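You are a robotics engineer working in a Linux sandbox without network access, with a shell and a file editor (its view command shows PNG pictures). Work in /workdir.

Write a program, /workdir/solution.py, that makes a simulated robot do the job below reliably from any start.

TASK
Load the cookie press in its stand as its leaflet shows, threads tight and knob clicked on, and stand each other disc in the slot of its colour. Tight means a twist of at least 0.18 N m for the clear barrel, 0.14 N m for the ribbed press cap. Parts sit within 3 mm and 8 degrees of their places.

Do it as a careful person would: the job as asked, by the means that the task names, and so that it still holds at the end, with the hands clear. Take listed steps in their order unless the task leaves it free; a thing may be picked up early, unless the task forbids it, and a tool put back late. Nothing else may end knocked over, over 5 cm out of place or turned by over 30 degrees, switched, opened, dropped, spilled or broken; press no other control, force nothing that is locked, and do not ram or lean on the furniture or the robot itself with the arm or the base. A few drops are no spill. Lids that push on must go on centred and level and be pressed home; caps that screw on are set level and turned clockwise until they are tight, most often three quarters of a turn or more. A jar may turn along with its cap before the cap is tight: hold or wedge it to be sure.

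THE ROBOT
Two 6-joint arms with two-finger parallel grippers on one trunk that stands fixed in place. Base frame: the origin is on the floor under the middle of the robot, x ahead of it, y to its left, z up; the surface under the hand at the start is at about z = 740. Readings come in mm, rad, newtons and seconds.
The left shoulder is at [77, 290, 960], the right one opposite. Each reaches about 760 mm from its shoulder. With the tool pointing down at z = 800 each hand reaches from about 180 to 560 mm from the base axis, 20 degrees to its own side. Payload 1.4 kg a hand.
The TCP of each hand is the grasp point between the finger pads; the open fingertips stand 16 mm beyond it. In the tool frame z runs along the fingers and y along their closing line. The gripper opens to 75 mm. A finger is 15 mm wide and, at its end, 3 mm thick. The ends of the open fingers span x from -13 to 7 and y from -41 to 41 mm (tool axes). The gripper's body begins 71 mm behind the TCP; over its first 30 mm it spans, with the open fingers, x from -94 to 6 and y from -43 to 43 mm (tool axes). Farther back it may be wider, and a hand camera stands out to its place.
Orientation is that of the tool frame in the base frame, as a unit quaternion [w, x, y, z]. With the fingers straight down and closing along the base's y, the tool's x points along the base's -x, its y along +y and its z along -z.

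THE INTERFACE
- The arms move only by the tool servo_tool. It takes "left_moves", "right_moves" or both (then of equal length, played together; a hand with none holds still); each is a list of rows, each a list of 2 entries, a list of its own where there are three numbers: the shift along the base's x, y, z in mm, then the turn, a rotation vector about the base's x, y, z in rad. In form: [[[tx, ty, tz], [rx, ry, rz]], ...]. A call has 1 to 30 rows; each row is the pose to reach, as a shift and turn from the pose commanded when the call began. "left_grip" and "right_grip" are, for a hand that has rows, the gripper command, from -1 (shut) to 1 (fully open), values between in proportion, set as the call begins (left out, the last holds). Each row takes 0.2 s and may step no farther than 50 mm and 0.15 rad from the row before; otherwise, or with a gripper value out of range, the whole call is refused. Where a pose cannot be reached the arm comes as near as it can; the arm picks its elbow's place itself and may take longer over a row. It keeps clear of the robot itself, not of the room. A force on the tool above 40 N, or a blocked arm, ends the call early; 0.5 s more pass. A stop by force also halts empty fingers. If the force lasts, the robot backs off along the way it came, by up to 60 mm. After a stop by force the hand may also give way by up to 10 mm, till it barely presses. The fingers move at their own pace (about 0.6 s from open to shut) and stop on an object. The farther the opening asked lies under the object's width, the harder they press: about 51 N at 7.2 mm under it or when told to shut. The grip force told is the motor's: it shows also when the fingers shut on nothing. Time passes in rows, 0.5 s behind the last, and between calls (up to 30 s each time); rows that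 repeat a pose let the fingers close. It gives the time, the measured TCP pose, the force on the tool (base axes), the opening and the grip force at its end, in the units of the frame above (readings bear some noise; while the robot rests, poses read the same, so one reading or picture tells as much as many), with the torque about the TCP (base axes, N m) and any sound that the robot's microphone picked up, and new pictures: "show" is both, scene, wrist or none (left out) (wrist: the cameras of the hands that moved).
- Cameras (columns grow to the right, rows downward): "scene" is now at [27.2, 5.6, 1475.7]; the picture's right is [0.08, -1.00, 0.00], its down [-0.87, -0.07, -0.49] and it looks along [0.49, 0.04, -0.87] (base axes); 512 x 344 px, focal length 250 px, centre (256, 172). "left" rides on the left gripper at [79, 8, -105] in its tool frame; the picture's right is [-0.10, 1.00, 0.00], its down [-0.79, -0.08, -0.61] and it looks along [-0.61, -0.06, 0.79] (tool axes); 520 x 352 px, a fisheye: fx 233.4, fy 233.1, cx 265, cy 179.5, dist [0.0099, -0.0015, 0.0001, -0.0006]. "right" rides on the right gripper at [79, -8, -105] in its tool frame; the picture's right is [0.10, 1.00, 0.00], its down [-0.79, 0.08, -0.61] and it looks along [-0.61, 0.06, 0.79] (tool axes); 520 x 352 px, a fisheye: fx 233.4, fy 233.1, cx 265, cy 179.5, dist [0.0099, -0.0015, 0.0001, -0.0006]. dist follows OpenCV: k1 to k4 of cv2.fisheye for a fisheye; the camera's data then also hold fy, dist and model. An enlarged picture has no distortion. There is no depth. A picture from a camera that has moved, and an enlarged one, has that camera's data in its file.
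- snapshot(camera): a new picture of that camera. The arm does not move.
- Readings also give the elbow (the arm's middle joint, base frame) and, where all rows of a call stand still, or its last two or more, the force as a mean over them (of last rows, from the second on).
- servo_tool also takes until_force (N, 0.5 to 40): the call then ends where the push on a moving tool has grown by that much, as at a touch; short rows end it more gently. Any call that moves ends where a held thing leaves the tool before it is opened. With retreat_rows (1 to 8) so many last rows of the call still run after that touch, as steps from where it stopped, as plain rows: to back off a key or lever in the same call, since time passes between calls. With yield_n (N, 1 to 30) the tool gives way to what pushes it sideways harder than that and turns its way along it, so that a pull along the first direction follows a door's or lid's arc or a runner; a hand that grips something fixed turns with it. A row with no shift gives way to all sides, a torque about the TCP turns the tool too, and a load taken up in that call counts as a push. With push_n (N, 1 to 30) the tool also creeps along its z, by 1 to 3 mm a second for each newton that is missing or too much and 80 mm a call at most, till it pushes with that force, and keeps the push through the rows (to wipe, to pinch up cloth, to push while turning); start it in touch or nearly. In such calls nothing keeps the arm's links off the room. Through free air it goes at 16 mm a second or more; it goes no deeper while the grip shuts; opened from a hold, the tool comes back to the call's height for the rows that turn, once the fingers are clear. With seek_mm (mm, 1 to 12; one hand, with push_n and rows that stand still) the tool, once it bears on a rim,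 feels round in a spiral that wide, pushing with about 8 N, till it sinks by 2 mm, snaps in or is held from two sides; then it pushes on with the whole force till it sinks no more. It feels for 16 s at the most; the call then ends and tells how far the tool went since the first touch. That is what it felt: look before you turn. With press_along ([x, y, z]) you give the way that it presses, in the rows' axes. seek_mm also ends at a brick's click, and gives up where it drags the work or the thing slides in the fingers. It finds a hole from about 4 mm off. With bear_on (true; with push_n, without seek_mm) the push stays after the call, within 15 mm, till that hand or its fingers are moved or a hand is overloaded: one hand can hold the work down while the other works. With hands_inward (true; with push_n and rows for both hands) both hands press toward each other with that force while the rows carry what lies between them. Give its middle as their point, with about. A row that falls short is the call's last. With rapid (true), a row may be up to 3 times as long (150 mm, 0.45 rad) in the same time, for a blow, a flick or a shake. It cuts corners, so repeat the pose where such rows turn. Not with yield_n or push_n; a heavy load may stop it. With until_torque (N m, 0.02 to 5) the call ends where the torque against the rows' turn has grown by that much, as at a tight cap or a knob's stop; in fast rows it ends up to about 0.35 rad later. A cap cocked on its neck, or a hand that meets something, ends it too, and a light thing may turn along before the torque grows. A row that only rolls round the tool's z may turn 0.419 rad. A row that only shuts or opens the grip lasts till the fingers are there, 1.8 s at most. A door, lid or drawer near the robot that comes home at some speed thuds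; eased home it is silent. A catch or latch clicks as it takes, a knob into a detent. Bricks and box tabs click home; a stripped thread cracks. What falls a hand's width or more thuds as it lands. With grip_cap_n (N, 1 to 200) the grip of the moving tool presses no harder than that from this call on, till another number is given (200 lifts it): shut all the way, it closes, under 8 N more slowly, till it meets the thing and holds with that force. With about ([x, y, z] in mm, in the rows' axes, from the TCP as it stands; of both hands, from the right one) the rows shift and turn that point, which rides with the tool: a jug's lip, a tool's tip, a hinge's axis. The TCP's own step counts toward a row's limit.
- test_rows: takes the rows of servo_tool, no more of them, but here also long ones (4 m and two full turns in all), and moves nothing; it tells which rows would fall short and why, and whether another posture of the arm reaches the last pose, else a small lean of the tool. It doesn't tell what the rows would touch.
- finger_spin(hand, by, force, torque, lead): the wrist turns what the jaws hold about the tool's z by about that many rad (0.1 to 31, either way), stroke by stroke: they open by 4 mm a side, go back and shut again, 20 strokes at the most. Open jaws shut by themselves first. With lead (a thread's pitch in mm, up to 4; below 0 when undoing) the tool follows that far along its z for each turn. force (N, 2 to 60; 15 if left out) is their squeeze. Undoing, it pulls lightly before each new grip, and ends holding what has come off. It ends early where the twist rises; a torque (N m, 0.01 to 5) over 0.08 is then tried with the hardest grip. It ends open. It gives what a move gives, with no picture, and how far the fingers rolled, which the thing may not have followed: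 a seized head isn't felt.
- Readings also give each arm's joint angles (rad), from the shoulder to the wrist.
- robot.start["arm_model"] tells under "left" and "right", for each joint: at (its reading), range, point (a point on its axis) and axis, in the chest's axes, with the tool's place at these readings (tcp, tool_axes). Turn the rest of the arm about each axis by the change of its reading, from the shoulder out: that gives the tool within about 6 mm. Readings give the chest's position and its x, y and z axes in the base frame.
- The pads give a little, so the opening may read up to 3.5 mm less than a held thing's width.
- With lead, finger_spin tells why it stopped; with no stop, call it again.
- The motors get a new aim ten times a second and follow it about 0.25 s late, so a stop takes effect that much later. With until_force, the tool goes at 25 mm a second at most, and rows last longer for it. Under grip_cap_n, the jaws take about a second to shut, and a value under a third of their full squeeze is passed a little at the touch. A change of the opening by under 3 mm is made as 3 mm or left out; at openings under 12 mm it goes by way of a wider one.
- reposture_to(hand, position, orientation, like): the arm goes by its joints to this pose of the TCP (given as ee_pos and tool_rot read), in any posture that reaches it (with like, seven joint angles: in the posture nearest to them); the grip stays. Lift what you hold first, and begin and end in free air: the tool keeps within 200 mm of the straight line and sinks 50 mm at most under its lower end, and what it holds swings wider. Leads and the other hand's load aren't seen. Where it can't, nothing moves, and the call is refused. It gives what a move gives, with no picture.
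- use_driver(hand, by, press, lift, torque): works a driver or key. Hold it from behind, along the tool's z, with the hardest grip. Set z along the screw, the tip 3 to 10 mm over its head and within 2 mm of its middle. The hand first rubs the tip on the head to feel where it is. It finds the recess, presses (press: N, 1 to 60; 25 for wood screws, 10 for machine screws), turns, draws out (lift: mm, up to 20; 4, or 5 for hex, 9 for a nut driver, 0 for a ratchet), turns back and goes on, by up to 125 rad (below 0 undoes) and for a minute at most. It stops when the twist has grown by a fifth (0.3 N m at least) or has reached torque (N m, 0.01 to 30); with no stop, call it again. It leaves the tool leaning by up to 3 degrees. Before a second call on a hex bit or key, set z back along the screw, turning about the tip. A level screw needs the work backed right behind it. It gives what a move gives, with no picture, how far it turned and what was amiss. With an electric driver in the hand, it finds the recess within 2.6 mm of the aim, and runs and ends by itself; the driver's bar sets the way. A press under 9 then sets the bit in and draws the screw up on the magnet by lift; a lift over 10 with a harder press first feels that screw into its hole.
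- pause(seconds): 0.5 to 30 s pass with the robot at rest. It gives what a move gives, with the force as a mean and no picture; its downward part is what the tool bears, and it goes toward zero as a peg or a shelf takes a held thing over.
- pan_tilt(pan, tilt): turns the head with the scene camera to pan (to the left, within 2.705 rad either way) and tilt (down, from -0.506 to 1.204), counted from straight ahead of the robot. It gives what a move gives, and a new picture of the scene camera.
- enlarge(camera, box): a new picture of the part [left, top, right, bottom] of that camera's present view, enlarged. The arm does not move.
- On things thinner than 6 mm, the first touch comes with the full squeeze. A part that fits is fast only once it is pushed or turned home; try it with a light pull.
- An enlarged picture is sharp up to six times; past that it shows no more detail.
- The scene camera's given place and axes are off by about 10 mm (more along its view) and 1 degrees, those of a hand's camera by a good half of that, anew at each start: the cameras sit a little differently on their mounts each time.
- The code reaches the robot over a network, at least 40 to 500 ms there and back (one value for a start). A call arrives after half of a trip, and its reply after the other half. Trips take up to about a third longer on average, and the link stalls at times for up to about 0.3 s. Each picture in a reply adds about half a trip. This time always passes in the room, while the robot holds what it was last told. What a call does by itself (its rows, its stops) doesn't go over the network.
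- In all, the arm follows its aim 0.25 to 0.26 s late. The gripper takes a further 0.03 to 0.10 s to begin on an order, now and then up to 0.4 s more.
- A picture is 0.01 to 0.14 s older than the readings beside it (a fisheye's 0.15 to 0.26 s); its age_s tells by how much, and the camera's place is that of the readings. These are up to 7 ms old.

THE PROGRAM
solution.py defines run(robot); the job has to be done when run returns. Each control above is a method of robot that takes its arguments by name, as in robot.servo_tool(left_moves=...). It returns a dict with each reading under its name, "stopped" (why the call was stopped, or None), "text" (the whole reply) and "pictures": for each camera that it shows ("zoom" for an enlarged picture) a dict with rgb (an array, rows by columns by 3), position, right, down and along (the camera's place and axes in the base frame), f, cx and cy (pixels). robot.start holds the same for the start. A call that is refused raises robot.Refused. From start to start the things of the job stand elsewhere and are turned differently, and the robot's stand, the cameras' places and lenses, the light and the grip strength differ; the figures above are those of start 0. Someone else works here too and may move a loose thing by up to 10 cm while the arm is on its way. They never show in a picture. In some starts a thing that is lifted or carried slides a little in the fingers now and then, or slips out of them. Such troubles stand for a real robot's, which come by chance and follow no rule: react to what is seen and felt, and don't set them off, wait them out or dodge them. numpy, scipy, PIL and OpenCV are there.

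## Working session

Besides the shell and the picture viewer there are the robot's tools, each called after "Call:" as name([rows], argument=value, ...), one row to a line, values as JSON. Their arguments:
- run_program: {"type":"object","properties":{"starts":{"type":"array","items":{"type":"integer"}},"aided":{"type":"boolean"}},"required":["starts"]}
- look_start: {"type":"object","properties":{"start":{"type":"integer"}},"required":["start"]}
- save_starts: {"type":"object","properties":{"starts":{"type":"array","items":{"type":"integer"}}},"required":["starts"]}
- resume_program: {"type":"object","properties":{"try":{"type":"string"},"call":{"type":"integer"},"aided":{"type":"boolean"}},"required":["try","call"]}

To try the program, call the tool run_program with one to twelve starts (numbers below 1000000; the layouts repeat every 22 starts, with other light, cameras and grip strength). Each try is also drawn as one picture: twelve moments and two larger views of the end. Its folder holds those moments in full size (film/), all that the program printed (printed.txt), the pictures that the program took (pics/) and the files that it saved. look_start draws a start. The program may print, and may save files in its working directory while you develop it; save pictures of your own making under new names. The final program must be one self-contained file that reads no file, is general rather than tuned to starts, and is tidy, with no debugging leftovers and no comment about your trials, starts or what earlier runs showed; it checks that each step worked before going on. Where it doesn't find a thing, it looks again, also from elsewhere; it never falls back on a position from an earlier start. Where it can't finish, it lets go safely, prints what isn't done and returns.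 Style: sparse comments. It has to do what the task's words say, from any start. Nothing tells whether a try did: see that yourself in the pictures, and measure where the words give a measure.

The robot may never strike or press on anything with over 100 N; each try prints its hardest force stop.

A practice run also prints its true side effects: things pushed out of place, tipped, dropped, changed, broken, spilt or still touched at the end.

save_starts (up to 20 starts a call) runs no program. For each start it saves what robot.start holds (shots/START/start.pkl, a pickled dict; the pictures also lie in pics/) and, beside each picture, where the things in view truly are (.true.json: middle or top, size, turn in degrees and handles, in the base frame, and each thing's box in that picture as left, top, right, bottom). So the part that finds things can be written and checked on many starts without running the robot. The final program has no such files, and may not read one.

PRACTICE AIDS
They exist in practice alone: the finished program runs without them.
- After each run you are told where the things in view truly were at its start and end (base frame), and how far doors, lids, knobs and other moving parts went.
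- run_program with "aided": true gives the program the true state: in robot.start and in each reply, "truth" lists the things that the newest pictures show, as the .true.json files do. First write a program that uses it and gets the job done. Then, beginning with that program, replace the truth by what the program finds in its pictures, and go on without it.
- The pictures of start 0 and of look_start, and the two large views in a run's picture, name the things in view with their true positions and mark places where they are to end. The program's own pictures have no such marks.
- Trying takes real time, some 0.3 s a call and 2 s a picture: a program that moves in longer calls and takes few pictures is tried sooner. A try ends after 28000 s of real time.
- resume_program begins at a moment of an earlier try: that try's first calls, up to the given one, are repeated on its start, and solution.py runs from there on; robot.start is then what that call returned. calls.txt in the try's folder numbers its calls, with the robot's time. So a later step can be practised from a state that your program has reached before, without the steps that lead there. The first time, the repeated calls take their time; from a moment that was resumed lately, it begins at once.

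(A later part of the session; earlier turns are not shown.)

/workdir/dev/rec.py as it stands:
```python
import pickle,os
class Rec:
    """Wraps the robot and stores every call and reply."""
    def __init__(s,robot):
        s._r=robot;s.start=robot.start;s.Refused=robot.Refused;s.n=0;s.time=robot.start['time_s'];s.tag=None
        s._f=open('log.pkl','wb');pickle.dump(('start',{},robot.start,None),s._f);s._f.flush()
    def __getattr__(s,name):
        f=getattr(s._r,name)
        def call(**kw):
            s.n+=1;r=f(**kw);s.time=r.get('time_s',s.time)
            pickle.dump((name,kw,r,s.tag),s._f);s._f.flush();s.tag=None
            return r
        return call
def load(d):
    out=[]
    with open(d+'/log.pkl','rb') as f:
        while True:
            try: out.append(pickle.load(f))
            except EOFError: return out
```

```bash
cd /workdir && ls && wc -l src/*.py && cat solution.py && cat dev/env && cat dev/devjob.py
```

```text
dev
pics
runs
shots
solution.py
src
start0
   343 src/arm.py
    44 src/cam.py
   230 src/fit.py
   486 src/job.py
    90 src/kin.py
   160 src/plan.py
   183 src/shape.py
   396 src/survey.py
   280 src/world.py
  2212 total
import sys;sys.path[:0]=['/workdir/src','/workdir/dev']
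from devjob import *
def run(robot):
    j,resumed=make(robot)
    try:
        if not resumed: j.start()
        j.work()
        j.note('DONE')
    except Exception as e:
        j.note('CRASH',repr(e));print(traceback.format_exc()[-400:] if not isinstance(e,Trouble) else e)
import sys;sys.path[:0]=['/workdir/src','/workdir/dev']
from job import *
from rec import Rec
from bundle import crop
import pickle,glob,os,time,traceback
from PIL import Image
def fmt(w):
    if isinstance(w,np.ndarray) and w.shape==(6,): return '[%.1f %.1f %.1f|%.1f %.1f %.1f]'%(*w[:3],*np.degrees(w[3:]))
    if isinstance(w,np.ndarray): return str(w.round(1).tolist())
    if isinstance(w,(float,np.floating)): return '%.2f'%w
    return str(w)[:330]
SKIP={'lag','radius','height','robot','belief','world','survey','arms','parts','shape','grips','points','body','planes','cover','likes','stand_shape','holder_shape','sheets','load','reply','lens','log','k','force','stand_points','lodgers','pockets','taken','flip'}
class Dev(Job):
    def __init__(s,robot):
        super().__init__(robot);s.log=open('notes.txt','w');s.k=0;os.makedirs('fits',exist_ok=True)
    def note(s,*w,fix=None,shape=None,view=None,blocks=(),was=None,prior=None,arm=None):
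        t=f'{s.robot.n:3d} {s.robot.time:5.0f} '+' '.join(map(fmt,w))
        if fix is not None:
            t+=f' sup {fix.support:.2f}/{fix.count} '+fmt(between(was,fix.T));s.k+=1
            Image.fromarray(crop(view,shape,fix.T,blocks)).save(f'fits/{s.robot.n:03d}_{s.k}_{w[0].replace(" ","_")}.jpg',quality=88)
            with open('fits.pkl','ab') as f: pickle.dump((s.robot.n,w[0],{k:v for k,v in view.__dict__.items() if k!='blurred'},fix.T,was,blocks,dict(prior=prior,cov=fix.cov,support=fix.support,x=s.belief.x.copy(),arm=arm and {k:np.copy(getattr(arm,k)) for k in('side','q','way','bend','mount','width','command')})),f)
        print(t,file=s.log,flush=True)
    def objects(s): return [s,s.belief,s.world,s.survey,*s.arms,*s.world.parts.values()]
    def save(s,label):
        st=[{k:v for k,v in o.__dict__.items() if k not in SKIP} for o in s.objects()]
        loads=[a.load and (a.load[0].name,a.load[1],a.load[0].grips.index(s.taken.grip),s.taken.like) for a in s.arms]
        pickle.dump((st,loads,s.robot.n,[{k:p.name for k,p in d.items()} for d in (s.world.lodgers,s.world.pockets)]),open(f'state_{s.robot.n:03d}_{s.robot.time:.1f}.pkl','wb'));s.note('== save',label)
    def restore(s,f):
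        data,loads,n,lodgers=pickle.load(open(f,'rb'))
        for o,d in zip(s.objects(),data): o.__dict__.update({k:v for k,v in d.items() if k not in SKIP})
        for a,l in zip(s.arms,loads):
            a.load=l and (s.world.parts[l[0]],l[1])
            if l: s.taken=Option(0,a,a.load[0].grips[l[2]],l[3])
        s.world.lodgers,s.world.pockets=({k:s.world.parts[p] for k,p in d.items()} for d in lodgers)
        s.robot.n=n;s.note('restored',f)
def make(robot,cls=None,state=None):
    """A job for a fresh start, or for a resumed one."""
    r=Rec(robot);t=robot.start['time_s']
    if t==0: return (cls or Dev)(r),False
    st=os.getcwd().split('start')[-1]
    fs=[f for f in glob.glob(f'/workdir/runs/*_start{st}/state_*.pkl') if -.1<t-float(f[:-4].split('_')[-1])<1.6]
    now=robot.start
    fs=[f for f in sorted(fs) if np.abs(pickle.load(open(f,'rb'))[0][4]['read'][:3,3]-now['left_ee_pos']).max()<3]
    first=[d for d in sorted(glob.glob(f'/workdir/runs/*_start{st}/log.pkl')) if os.path.getsize(d)>1e5 and pickle.load(open(d,'rb'))[2]['time_s']==0][-1]
    r.start=pickle.load(open(first,'rb'))[2]
    j=(cls or Dev)(r);j.restore(state or fs[-1])
    for a in j.arms: a.take(now)
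    return j,True
def offline(run,n=None):
    """The job as saved in a run, at the last save up to call n."""
    from rec import load
    d=glob.glob('/workdir/runs/'+run)[-1];log=load(d)
    class R: start=log[0][2];n=0;time=0
    cwd=os.getcwd();os.makedirs('/tmp/off',exist_ok=True);os.chdir('/tmp/off');j=Dev(R)
    j.restore([f for f in sorted(glob.glob(d+'/state_*')) if n is None or int(f.split('_')[-2])<=n][-1]);os.chdir(cwd)
    return j,log
```

```bash
cd /workdir && cat src/job.py
```

```text
from plan import *


PADS = np.array([0.0, 0.0, 10.0])


def lifted(T, h):
    return pose(h * UP) @ T


class Job:
    def __init__(self, robot):
        self.robot, self.belief = robot, Belief()
        self.world = World(self.belief)
        self.survey = Survey(robot, self.world)
        self.arms = [Arm(robot, side, self.belief) for side in ('left', 'right')]
        self.taken = None

    def note(self, *words, **things):
        pass

    # moving about

    def travel(self, arm, goal, opening=None):
        """Takes the arm to a pose, or to joint readings, around whatever stands in the way."""
        parking = goal.ndim == 1
        for other in self.arms:
            if other is not arm and not parking:
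                self.park(other)
        arm.aim()
        points = self.world.obstacles(*(arm.load or ())[:1])
        stops = route(arm, goal if parking else arm.joints(goal)[0], max(arm.width, opening or 0), points, arm.load)
        if stops is None:
            raise Trouble('no free way for the arm')
        arm.parked = False
        self.must(arm.swing(stops, grip=opening, hold=int(not parking)))

    def must(self, reply):
        if reply['stopped']:
            raise Trouble(reply['stopped'])
        return reply

    def park(self, arm):
        if not arm.parked:
            self.travel(arm, np.array([arm.sign * 1.2, -0.25, 0.3, -0.12, 0, 0]))
            arm.parked = True

    def look_around(self):
        for arm in self.arms:
            self.park(arm)
        self.survey.shoot()
        self.survey.read(*(arm.load[0] for arm in self.arms if arm.load))
        self.note('survey', {p.name: p.T is not None and p.centre().round().tolist() for p in self.world.parts.values() if not p.home})

    def start(self):
        for arm in self.arms:
            arm.find_fingers()
            self.must(arm.swing([np.array([arm.sign * 1.2, -0.25, 0.3, -0.12, 0, 0])]))
            arm.parked = True
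        self.look_around()
        for arm in self.arms:
            for turn in (-40, 40):
                self.travel(arm, self.viewpoint(arm, apply(self.belief.stand(), DECK * UP), turn))
                view = arm.wide()
                self.see_stand(arm, view, radius=45)
            arm.palette = Palette(view, self.survey.palette)
        self.survey.read()

    def viewpoint(self, arm, target, turn):
        d = target - SH[arm.side]
        yaw = np.degrees(np.arctan2(d[1], d[0])) + turn
        poses = [pose(target - R @ (arm.mount[:3, 3] + reach * ry(0.2) @ arm.mount[:3, 2]), R)
                 for reach in (290, 340, 400, 470) for tilt in (0, 15, 30) for R in (hand(yaw, tilt), hand(yaw - turn / 2, tilt))]
        points = self.world.obstacles()
        costs = [pose_cost(arm, lifted(T, -35), 75, points, 35) + 0.15 * i for i, T in enumerate(poses)]
        if not np.isfinite(min(costs)):
            raise Trouble('no place to look from')
        return poses[int(np.argmin(costs))]

    # looking with the hand

    def blocks(self, arm, *leave):
        held = placed(arm.tool() @ arm.load[1], arm.load[0].cover) if arm.load and arm.load[0] not in leave else []
        near = [s for p in self.world.parts.values() if p.T is not None and p not in leave
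                and np.linalg.norm(p.centre() - arm.tool()[:3, 3]) < 260 for s in placed(p.T, p.cover)]
        return arm.blocks() + held + near

    def around(self, seat):
        return apply(self.belief.stand(), spokes(8) * (42 if seat[2, 2] > 0.5 else 55) + seat[:3, 3] * [1, 1, 0] + 28 * UP)

    def see_stand(self, arm, view, radius=None):
        """Finds the stand, with the parts that sit fast in it, and so learns the arm's errors too."""
        self.belief.loosen_stand(0.3, 0.15)
        fast = [p for p in self.world.parts.values() if p.home and p.name in ('nozzle ring', 'clear barrel', 'press cap')]
        shape = Group([(self.survey.stand_shape, pose())] + [(p.shape, p.seat) for p in fast])
        blocks = self.blocks(arm, *fast)
        guess = self.belief.stand()
        for last in (False, True):
            prior, update = self.belief.sight(arm.camera, self.belief.stand, np.zeros((6, 6)))
            fix = search(shape, view, guess, prior, blocks, radius)
            self.note('stand', fix=fix, shape=shape, view=view, blocks=blocks, was=guess, prior=prior, arm=arm)
            if fix.support > 0.6 or last:
                break
            self.belief.touched(arm.side)
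            self.belief.loosen_stand(2, 1)
        if fix.support < 0.4 or fix.count < 20:
            raise Trouble('the stand is not where it was')
        update(fix)
        view.T = arm.camera()
        self.world.settle()

    def see_part(self, arm, part, unsure=7.0):
        """Finds a resting part from close by."""
        view = arm.close_up(np.vstack([apply(part.T, part.body) + 2.5 * unsure * u for u in spokes(4)]))
        guess, blocks, lies = part.T, self.blocks(arm, part), abs(part.T[2, 2]) < 0.5
        others = swivelled(guess, part.centre(), (-8, 8) if unsure > 3 and (len(part.likes) == 6 or lies) else ())
        if lies and part.name == 'clear barrel':
            shape, prior = barrel_outline(), spread(unsure, 0.3, 0.3, unsure)
            fix = search(shape, view, guess, prior, blocks, others=others, rough=True)
            found = fix.T
        else:
            lean = 5.0 if part.name == 'dough log' else max(part.height / 60, 0.3)
            prior, update = self.belief.sight(arm.camera, lambda x: guess, spread(unsure, 0.3 + lean / 4 + unsure / 10, lean, unsure))
            shape = part.shape
            fix = search(shape, view, guess, prior, blocks, others=others)
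            found = update(fix) if fix.support > 0.3 else None
        self.note(part.name, fix=fix, shape=shape, view=view, blocks=blocks, was=guess, prior=prior, arm=arm)
        if fix.support <= 0.3:
            raise Trouble(f'the {part.name} is not where it was')
        part.T = found

    def see_spare(self, arm, part):
        """Finds a disc by the holder that it stands in, and makes sure of its colour."""
        world, guess = self.world, self.world.holder
        view = arm.close_up(apply(guess, box((-105, 105), (-42, 42), (0, 50))))
        blocks = self.blocks(arm)
        prior, update = self.belief.sight(arm.camera, lambda x: guess, spread(12, 1, 0.2, 4))
        fix = search(self.survey.holder_shape, view, guess, prior, blocks, 20, [guess @ pose((x, 0, 0)) for x in (-36, 36)])
        self.note('holder', fix=fix, shape=self.survey.holder_shape, view=view, blocks=blocks, was=guess, prior=prior, arm=arm)
        if fix.support < 0.4:
            raise Trouble('the holder is not where it was')
        world.holder = update(fix)
        world.settle()
        view.T = arm.camera()
        self.note('hue', rim_hue(arm.palette, view, part.T))
        if not suits(part.name, rim_hue(arm.palette, view, part.T)):
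            for inmate in list(world.pockets.values()):
                world.unseat(inmate)
            self.survey.fill_pockets(lambda T: rim_hue(arm.palette, view, T))
            raise Trouble(f'the {part.name} is not where it was')

    def see_ends(self, part):
        """Tells the top of the lying barrel from its foot."""
        points, looks = self.world.obstacles(), []
        for arm in self.arms:
            turns = [hand(yaw, tilt) for yaw in range(-120, 121, 10) for tilt in (-12, 0, 12)]
            poses = [pose(part.centre() - R @ arm.mount[:3, 3] - 215 * sight, R) for R in turns
                     for sight in [R @ ry(0.35) @ arm.mount[:3, 2]] if abs(sight @ part.T[:3, 2]) < 0.13]
            looks.append((*best_pose(arm, poses, 75, points, 10), arm))
        _, T, arm = min(looks, key=lambda look: look[0])
        if T is not None:
            self.travel(arm, T, 75)
            self.see_part(arm, part)
            score = uprightness(part, *(arm.close_up(apply(S, cylinder(24, -4, 12))) for S in (part.T, part.T @ part.flip)))
            self.note('ends', score, part.T[:3, 2])
            if score < 0:
                part.T = part.T @ part.flip
        part.ends_known = True

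    def see_load(self, arm, view):
        """Finds how the part sits in the fingers."""
        part, H = arm.load
        T, blocks = arm.tool() @ H, arm.blocks()
        both = np.kron(np.eye(2), arm.tool()[:3, :3])
        tight = both @ np.diag(np.array([0.7, 0.4, 0.7, *np.radians([0.5, 0.8, 0.5])])**2) @ both.T
        fix = refine(part.shape, [view], T, tight, blocks, (2, 1.2, 0.8, 0.5, 0.5), plain=True)
        free = search(part.shape, view, T, spread(3, 3, 3, 5), blocks, plain=True,
                      others=swivelled(T, T[:3, 3], (-6, 6) if len(part.likes) == 6 else ()))
        if free.count > 1.08 * fix.count + 2:
            self.note('slid', fix.count, free.count)
            fix = free
        self.note('held ' + part.name, fix=fix, shape=part.shape, view=view, blocks=blocks, was=T)
        if fix.support > 0.35:
            arm.load = part, inv(arm.tool()) @ fix.T

    def inspect(self, arm, part, seat):
        """Whether the part just let go sits in its seat."""
        part.T = self.belief.stand() @ seat
        view = arm.close_up(np.vstack([apply(part.T, part.body), self.around(seat)]))
        self.see_stand(arm, view)
        T = self.belief.stand() @ seat
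        blocks = arm.blocks() + placed(self.belief.stand(), self.survey.stand_shape.solids)
        blocks += [s for p in self.world.parts.values() if p.seat is not None and p is not part for s in placed(p.T, p.shape.solids)]
        fix = search(part.shape, view, T, spread(1.5, 4, 4, 3), blocks)
        self.note('seated ' + part.name, fix=fix, shape=part.shape, view=view, blocks=blocks, was=T, arm=arm)
        if part.name == 'tree disc':
            face, wall = (tone_share(arm.palette, view, apply(T, P), blocks, 'green')
                          for P in (spokes(48) * 21 + 3 * UP, np.vstack([spokes(48) * 24.5 + z * UP for z in (8, 11, 14)])))
            self.note('green', face, wall, tone_share(arm.palette, view, apply(T, spokes(48) * 25.8 + 14.5 * UP), blocks, 'green'))
            return face > 0.5
        if part.name in HUES and not suits(part.name, rim_hue(arm.palette, view, T)):
            part.T = None
            return False
        if fix.support > 0.5 and abs(between(T, fix.T)[2]) > 2.8:
            part.T = fix.T
            return False
        return True

    # taking and leaving

    def grasp(self, part, option):
        """Shuts the fingers on a resting part; gives up early if it lies otherwise than the plan took it to."""
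        arm, grip = option.arm, option.grip

        def tool():
            return part.T @ option.like @ grip.G

        planned, rise = tool(), rise_over(part, part.T, tool())
        self.travel(arm, lifted(planned, rise), opening_for(grip))
        if part.seat is not None:
            self.see_stand(arm, arm.close_up(self.around(part.seat)))
        elif part in self.world.pockets.values():
            self.see_spare(arm, part)
        else:
            self.see_part(arm, part)
        if np.linalg.norm(between(planned, tool()) * [1, 1, 1, 80, 80, 80]) > 16:
            return False
        self.must(arm.go(lifted(tool(), rise - 16), step=9, hold=1))
        arm.trim(PADS, apply(tool(), PADS), 2, 3)
        self.must(arm.go(tool(), step=7, hold=2))
        if part.name == 'tree disc':
            self.see_part(arm, part, 1.0)
        for _ in range(4):
            if abs(between(tool(), arm.tool())[2]) > (0.9 if part.name == 'tree disc' else 2):
                self.must(arm.go(lifted(tool(), 12), hold=1))
                self.must(arm.go(tool(), step=5, hold=2))
        arm.relax()
        arm.trim(PADS, apply(tool(), PADS), 1.2, 4)
        self.note('at grasp', between(tool(), arm.tool()))
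        arm.grip(0, grip_cap_n=part.force)
        self.note('gripped', arm.width, arm.reply[arm.side + '_grasp_force'], between(tool(), arm.tool()))
        if not grip.holds(arm.width):
            arm.grip(opening_for(grip), grip_cap_n=200)
            raise Trouble(f'the fingers missed the {part.name}')
        centre = pose(grip.G[:3, 3] * [0, 0, 1] if grip.kind != 'faces' else grip.G[:3, 3])
        wanted = inv(grip.G) @ centre
        off = between(wanted, inv(arm.tool()) @ part.T @ option.like @ centre) * [1, 0, 1, 0, 1, 0]
        arm.load, self.taken = (part, nudge(wanted, off) @ inv(centre)), option
        return True

    def lift(self, arm):
        part, H = arm.load
        rise = rise_over(part, arm.tool() @ H, arm.tool())
        if part.seat is not None:
            rise = max(rise, seat_of(self.world, part)[1] + 10)
        self.world.unseat(part)
        self.belief.touched(arm.side)
        self.must(arm.go(lifted(arm.tool(), 8), lifted(arm.tool(), rise + 4), step=14))

    def let_go(self, arm, grip, rise, hold_still=False):
        part, H = arm.load
        part.T, arm.load = arm.tool() @ H, None
        if not hold_still:
            self.must(arm.relax())
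        self.must(arm.grip(opening_for(grip), grip_cap_n=200))
        self.must(arm.go(lifted(arm.tool(), max(rise, rise_over(part, part.T, arm.tool()))), hold=1))
        self.belief.touched(arm.side)

    def set_down(self, option, T):
        arm, part = option.arm, option.arm.load[0]

        def tool(h):
            return lifted(T @ option.like @ inv(arm.load[1]), h)

        self.travel(arm, tool(25))
        self.see_load(arm, arm.close_up(apply(arm.tool() @ arm.load[1], part.body)))
        self.must(arm.go(tool(7), hold=1))
        self.must(arm.go(tool(-3), step=3, hold=1, free=False))
        self.note('set down', between(tool(0), arm.tool()))
        self.let_go(arm, option.grip, 20)
        part.T = pose((part.centre() - part.centre(T)) * [1, 1, 0]) @ T

    def insert(self, option, slot):
        """Brings the held part into its seat, as far as it goes with a push."""
        arm, part = option.arm, option.arm.load[0]
        seat, entry = seat_of(self.world, part, slot)
        short = SHORT.get(part.name, 0)

        def tool(h):
            return lifted(self.belief.stand() @ seat @ option.like @ inv(arm.load[1]), h)

        def look():
            view = arm.close_up(np.vstack([self.around(seat), apply(arm.tool() @ arm.load[1], part.body)]))
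            if option.grip.kind != 'faces':
                self.see_load(arm, view)
            self.see_stand(arm, view)

        def gap():
            return apply(arm.tool(), foot())[2] - apply(tool(0), foot())[2]

        def foot():
            body = apply(arm.tool() @ arm.load[1], part.body)
            return apply(inv(arm.tool()), body[body[:, 2] < body[:, 2].min() + 3].mean(0))

        def poised():
            q = arm.joints(tool(entry))[0]
            q[1] += 8 / jacobian(arm.side, q)[2, 1]
            return arm.tool_at(q)

        self.travel(arm, tool(entry + 28))
        look()
        for shift in np.vstack([np.zeros((2, 3)), 1.3 * spokes(3), 2.2 * spokes(5, 1)]):
            self.must(arm.go(poised(), step=7, hold=2))
            look()
            miss = arm.trim(foot(), apply(tool(entry), foot()) + shift, 0.5, 6, dipping=True)
            self.note('poised', miss, between(tool(entry), arm.tool()))
            self.must(arm.dip(foot(), apply(tool(entry), foot())[2] - (3 if entry - short < 3 else 8)))
            self.note('dipped', between(tool(entry), arm.tool()), arm.reply[arm.side + '_force'])
            self.belief.touched(arm.side)
            if entry - short < 3 or gap() < entry - 2.2:
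                break
            self.must(arm.go(tool(entry + 24)))
        else:
            raise Trouble(f'the {part.name} does not go in')
        if part.name == 'tree disc':
            look()
            miss = arm.trim(foot(), apply(tool(short), foot()), 0.4, 8)
            self.note('trimmed', miss, between(tool(short), arm.tool()), arm.reply[arm.side + '_force'])
        else:
            self.must(arm.go(tool(short), step=6, hold=1, free=False))
            self.note('down', between(tool(short), arm.tool()), arm.reply[arm.side + '_force'], sounds(arm.reply))
        if part.name not in SHORT:
            self.must(arm.follow([arm.joints(tool(max(gap() - 3, 0)))[0]] * 2, press=(0, 3), hold=2))
            self.note('pressed', between(tool(short), arm.tool()), arm.reply[arm.side + '_force'], sounds(arm.reply))
        part.seat = seat

    def click(self, option, part):
        """Pushes the knob on, harder and harder, till it is heard to snap."""
        arm = option.arm
        q = arm.joints(self.belief.stand() @ part.seat @ option.like @ inv(arm.load[1]))[0]
        for force in (6, 11, 15, 18, 22, 26, 31):
            reply = self.must(arm.follow([q] * 2, press=(force - 3, force), hold=2))
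            self.note('pressed', force, between(arm.tool_at(q), arm.tool()), arm.reply[arm.side + '_force'], sounds(reply))
            if 'heard' in reply['text']:
                return True
        return False

    def twist(self, arm, axis, wanted):
        """Winds the wrist up against the thread; whether it bore this twist over the joints' friction."""
        before, start = arm.tool(), arm.aim()
        about = apply(arm.read @ inv(before), axis)
        for angle in np.arange(0.05, 0.24, 0.02):
            reply = self.must(arm.send([pose(about, rot(-angle * arm.to_read(UP))) @ pose(-about) @ start] * 3))
            lever = (arm.tool()[:3, 3] - axis) / 1000
            torque = (reply[arm.side + '_wrist_torque'] + np.cross(lever, reply[arm.side + '_force']))[2] - 0.12
            self.note('twist', angle, torque, between(before, arm.tool()))
            if torque >= wanted:
                return True
        return False

    def screw(self, option, part, degrees):
        """Turns the part stroke by stroke, clockwise or, below zero, back. Gives the turn at which it came tight."""
        arm, grip, H = option.arm, option.grip, option.arm.load[1]
        T = self.belief.stand() @ part.seat @ option.like
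        first, last = stroke_range(arm, part, grip, lifted(T, 11), self.world.obstacles(part))[::int(np.sign(degrees))]
        self.note('strokes', first, last)

        def state():
            now = inv(T) @ arm.tool() @ H
            return np.degrees(np.arctan2(now[1, 0], now[0, 0])) * T[2, 2], now[2, 3] * T[2, 2]

        def turn(to, step, h):
            angles = np.linspace(state()[0], to, int(abs(to - state()[0]) / step) + 2)[1:]
            return [arm.joints(lifted(S @ inv(H), h))[0] for S in swivelled(T, T[:3, 3], angles)]

        turned, height = 0, state()[1]
        for _ in range(40):
            start, h = state()
            reply = arm.follow(turn(last, 6.5, h), **(dict(press=4, until_torque=0.25) if degrees > 0 else {}))
            self.note('stroke', between(T, arm.tool() @ H), reply['stopped'], 100 * np.array(reply[arm.side + '_wrist_torque']), reply[arm.side + '_force'], sounds(reply))
            tight = degrees > 0 and reply['stopped'] and self.twist(arm, T[:3, 3], TWIST[part.name] + 0.18)
            turned += abs(state()[0] - start)
            if tight or turned > abs(degrees):
                return turned if tight else None
            if abs(state()[0] - last) < 15:
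                arm.send([fk(arm.side, arm.q)[0]] * 2, grip=opening_for(grip) - 6, grip_cap_n=200)
                self.must(arm.follow(turn(first, 7.8, max(height - np.sign(degrees) * PITCH * turned / 360, 0))))
                arm.grip(0, grip_cap_n=part.force)

    def fasten(self, option, slot):
        """Screws or clicks the part that is held in its seat, lets it go and checks on it."""
        arm, part = option.arm, option.arm.load[0]
        seat, fast = part.seat, True
        if part.name in TWIST and self.screw(option, part, 1350) is None:
            self.lift(arm)
            if part.name == 'clear barrel':
                arm.load, part.ends_known = (part, arm.load[1] @ part.flip), True
                self.taken.grip = min(part.grips, key=lambda g: np.abs(g.G - part.flip @ option.grip.G).max())
            raise Trouble(f'the thread of the {part.name} does not take')
        if part.name == 'palm knob':
            fast = self.click(option, part)
        self.let_go(arm, option.grip, 20, part.name in SHORT)
        part.seat = None
        if not self.inspect(arm, part, seat):
            raise Trouble(f'the {part.name} is not in its seat')
        part.home, part.seat = fast and slot is None, seat
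        if part.name in HUES:
            self.world.lodgers[self.world.slots[part.name] if slot is None else slot] = part
        self.world.settle()
        if not fast:
            raise Trouble('the knob has not clicked')

    # the job

    def recover(self):
        for arm in self.arms:
            if arm.load and arm.load[0].seat is not None:
                self.let_go(arm, self.taken.grip, 20)
            elif not arm.parked:
                arm.go(lifted(arm.tool(), 25), hold=3, free=False)
            if arm.load and not self.taken.grip.holds(arm.width):
                arm.load = None
        self.world.settle()
        self.look_around()

    def carry(self, part, aside):
        """Takes a part one stage nearer to its place, or aside. True if it was carried anywhere."""
        arm = next((a for a in self.arms if a.load), None)
        if arm is None and part.T is None:
            raise Trouble(f'the {part.name} is not in sight')
        if arm is None and part.name == 'clear barrel' and abs(part.T[2, 2]) < 0.5 and not part.ends_known:
            self.see_ends(part)
        if arm is None and not aside and part.name in STACK and (others := in_the_way(self.world, self.arms, part)):
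            return self.place(others[0], aside=True)
        move = plan_move(self.world, self.arms, part, arm and {(arm, self.taken.grip): self.taken}, aside)
        if not np.isfinite(move.cost):
            raise Trouble(f'no way to take the {part.name} to its place')
        self.note('plan', part.name, move.take.arm.side, move.take.grip.kind, move.take.grip.tilt, move.take.cost, move.leave.cost,
                  move.slot, None if move.spot is None else move.spot[:3, 3])
        if arm is None and not self.grasp(part, move.take):
            return False
        if part.name in STACK and part.seat is not None:
            return self.fasten(move.take, None)
        if arm is None:
            self.lift(move.take.arm)
        if move.spot is None:
            self.insert(move.leave, move.slot)
            self.fasten(move.leave, move.slot)
        else:
            self.set_down(move.leave, move.spot)
        return True

    def place(self, part, aside=False):
        mishaps = 0
        for _ in range(14):
            self.save(part.name)
            try:
                if part.home or self.carry(part, aside) and aside:
                    return
            except Trouble as why:
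                self.note('TROUBLE', why)
                mishaps += 1
                if mishaps > 2:
                    raise
                self.recover()
        raise Trouble(f'the {part.name} does not get to its place')

    def work(self):
        world = self.world
        spares = [world.parts[name] for name in HUES]
        for part in map(world.parts.get, STACK):
            if part.name == 'clear barrel' and not part.home:
                for spare in spares:
                    if spare.seat is None and spare.T is not None and hemmed_in(world, self.arms, spare):
                        self.place(spare, aside=True)
            self.place(part)
        while spares := [p for p in spares if not p.home]:
            ready = [p for p in spares if world.slots[p.name] not in world.lodgers]
            moves = {p: plan_move(world, self.arms, p) for p in ready if p.T is not None}
            self.place(max(ready, key=lambda p: p in moves and (1 + (moves[p].slot is not None)) * np.isfinite(moves[p].cost)))
        for arm in self.arms:
            self.park(arm)


def sounds(reply):
    return [l for l in reply['text'].split('\n') if not l.startswith(('left', 'right', 'time', 'chest', 'head pan', 'stopped'))]
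```

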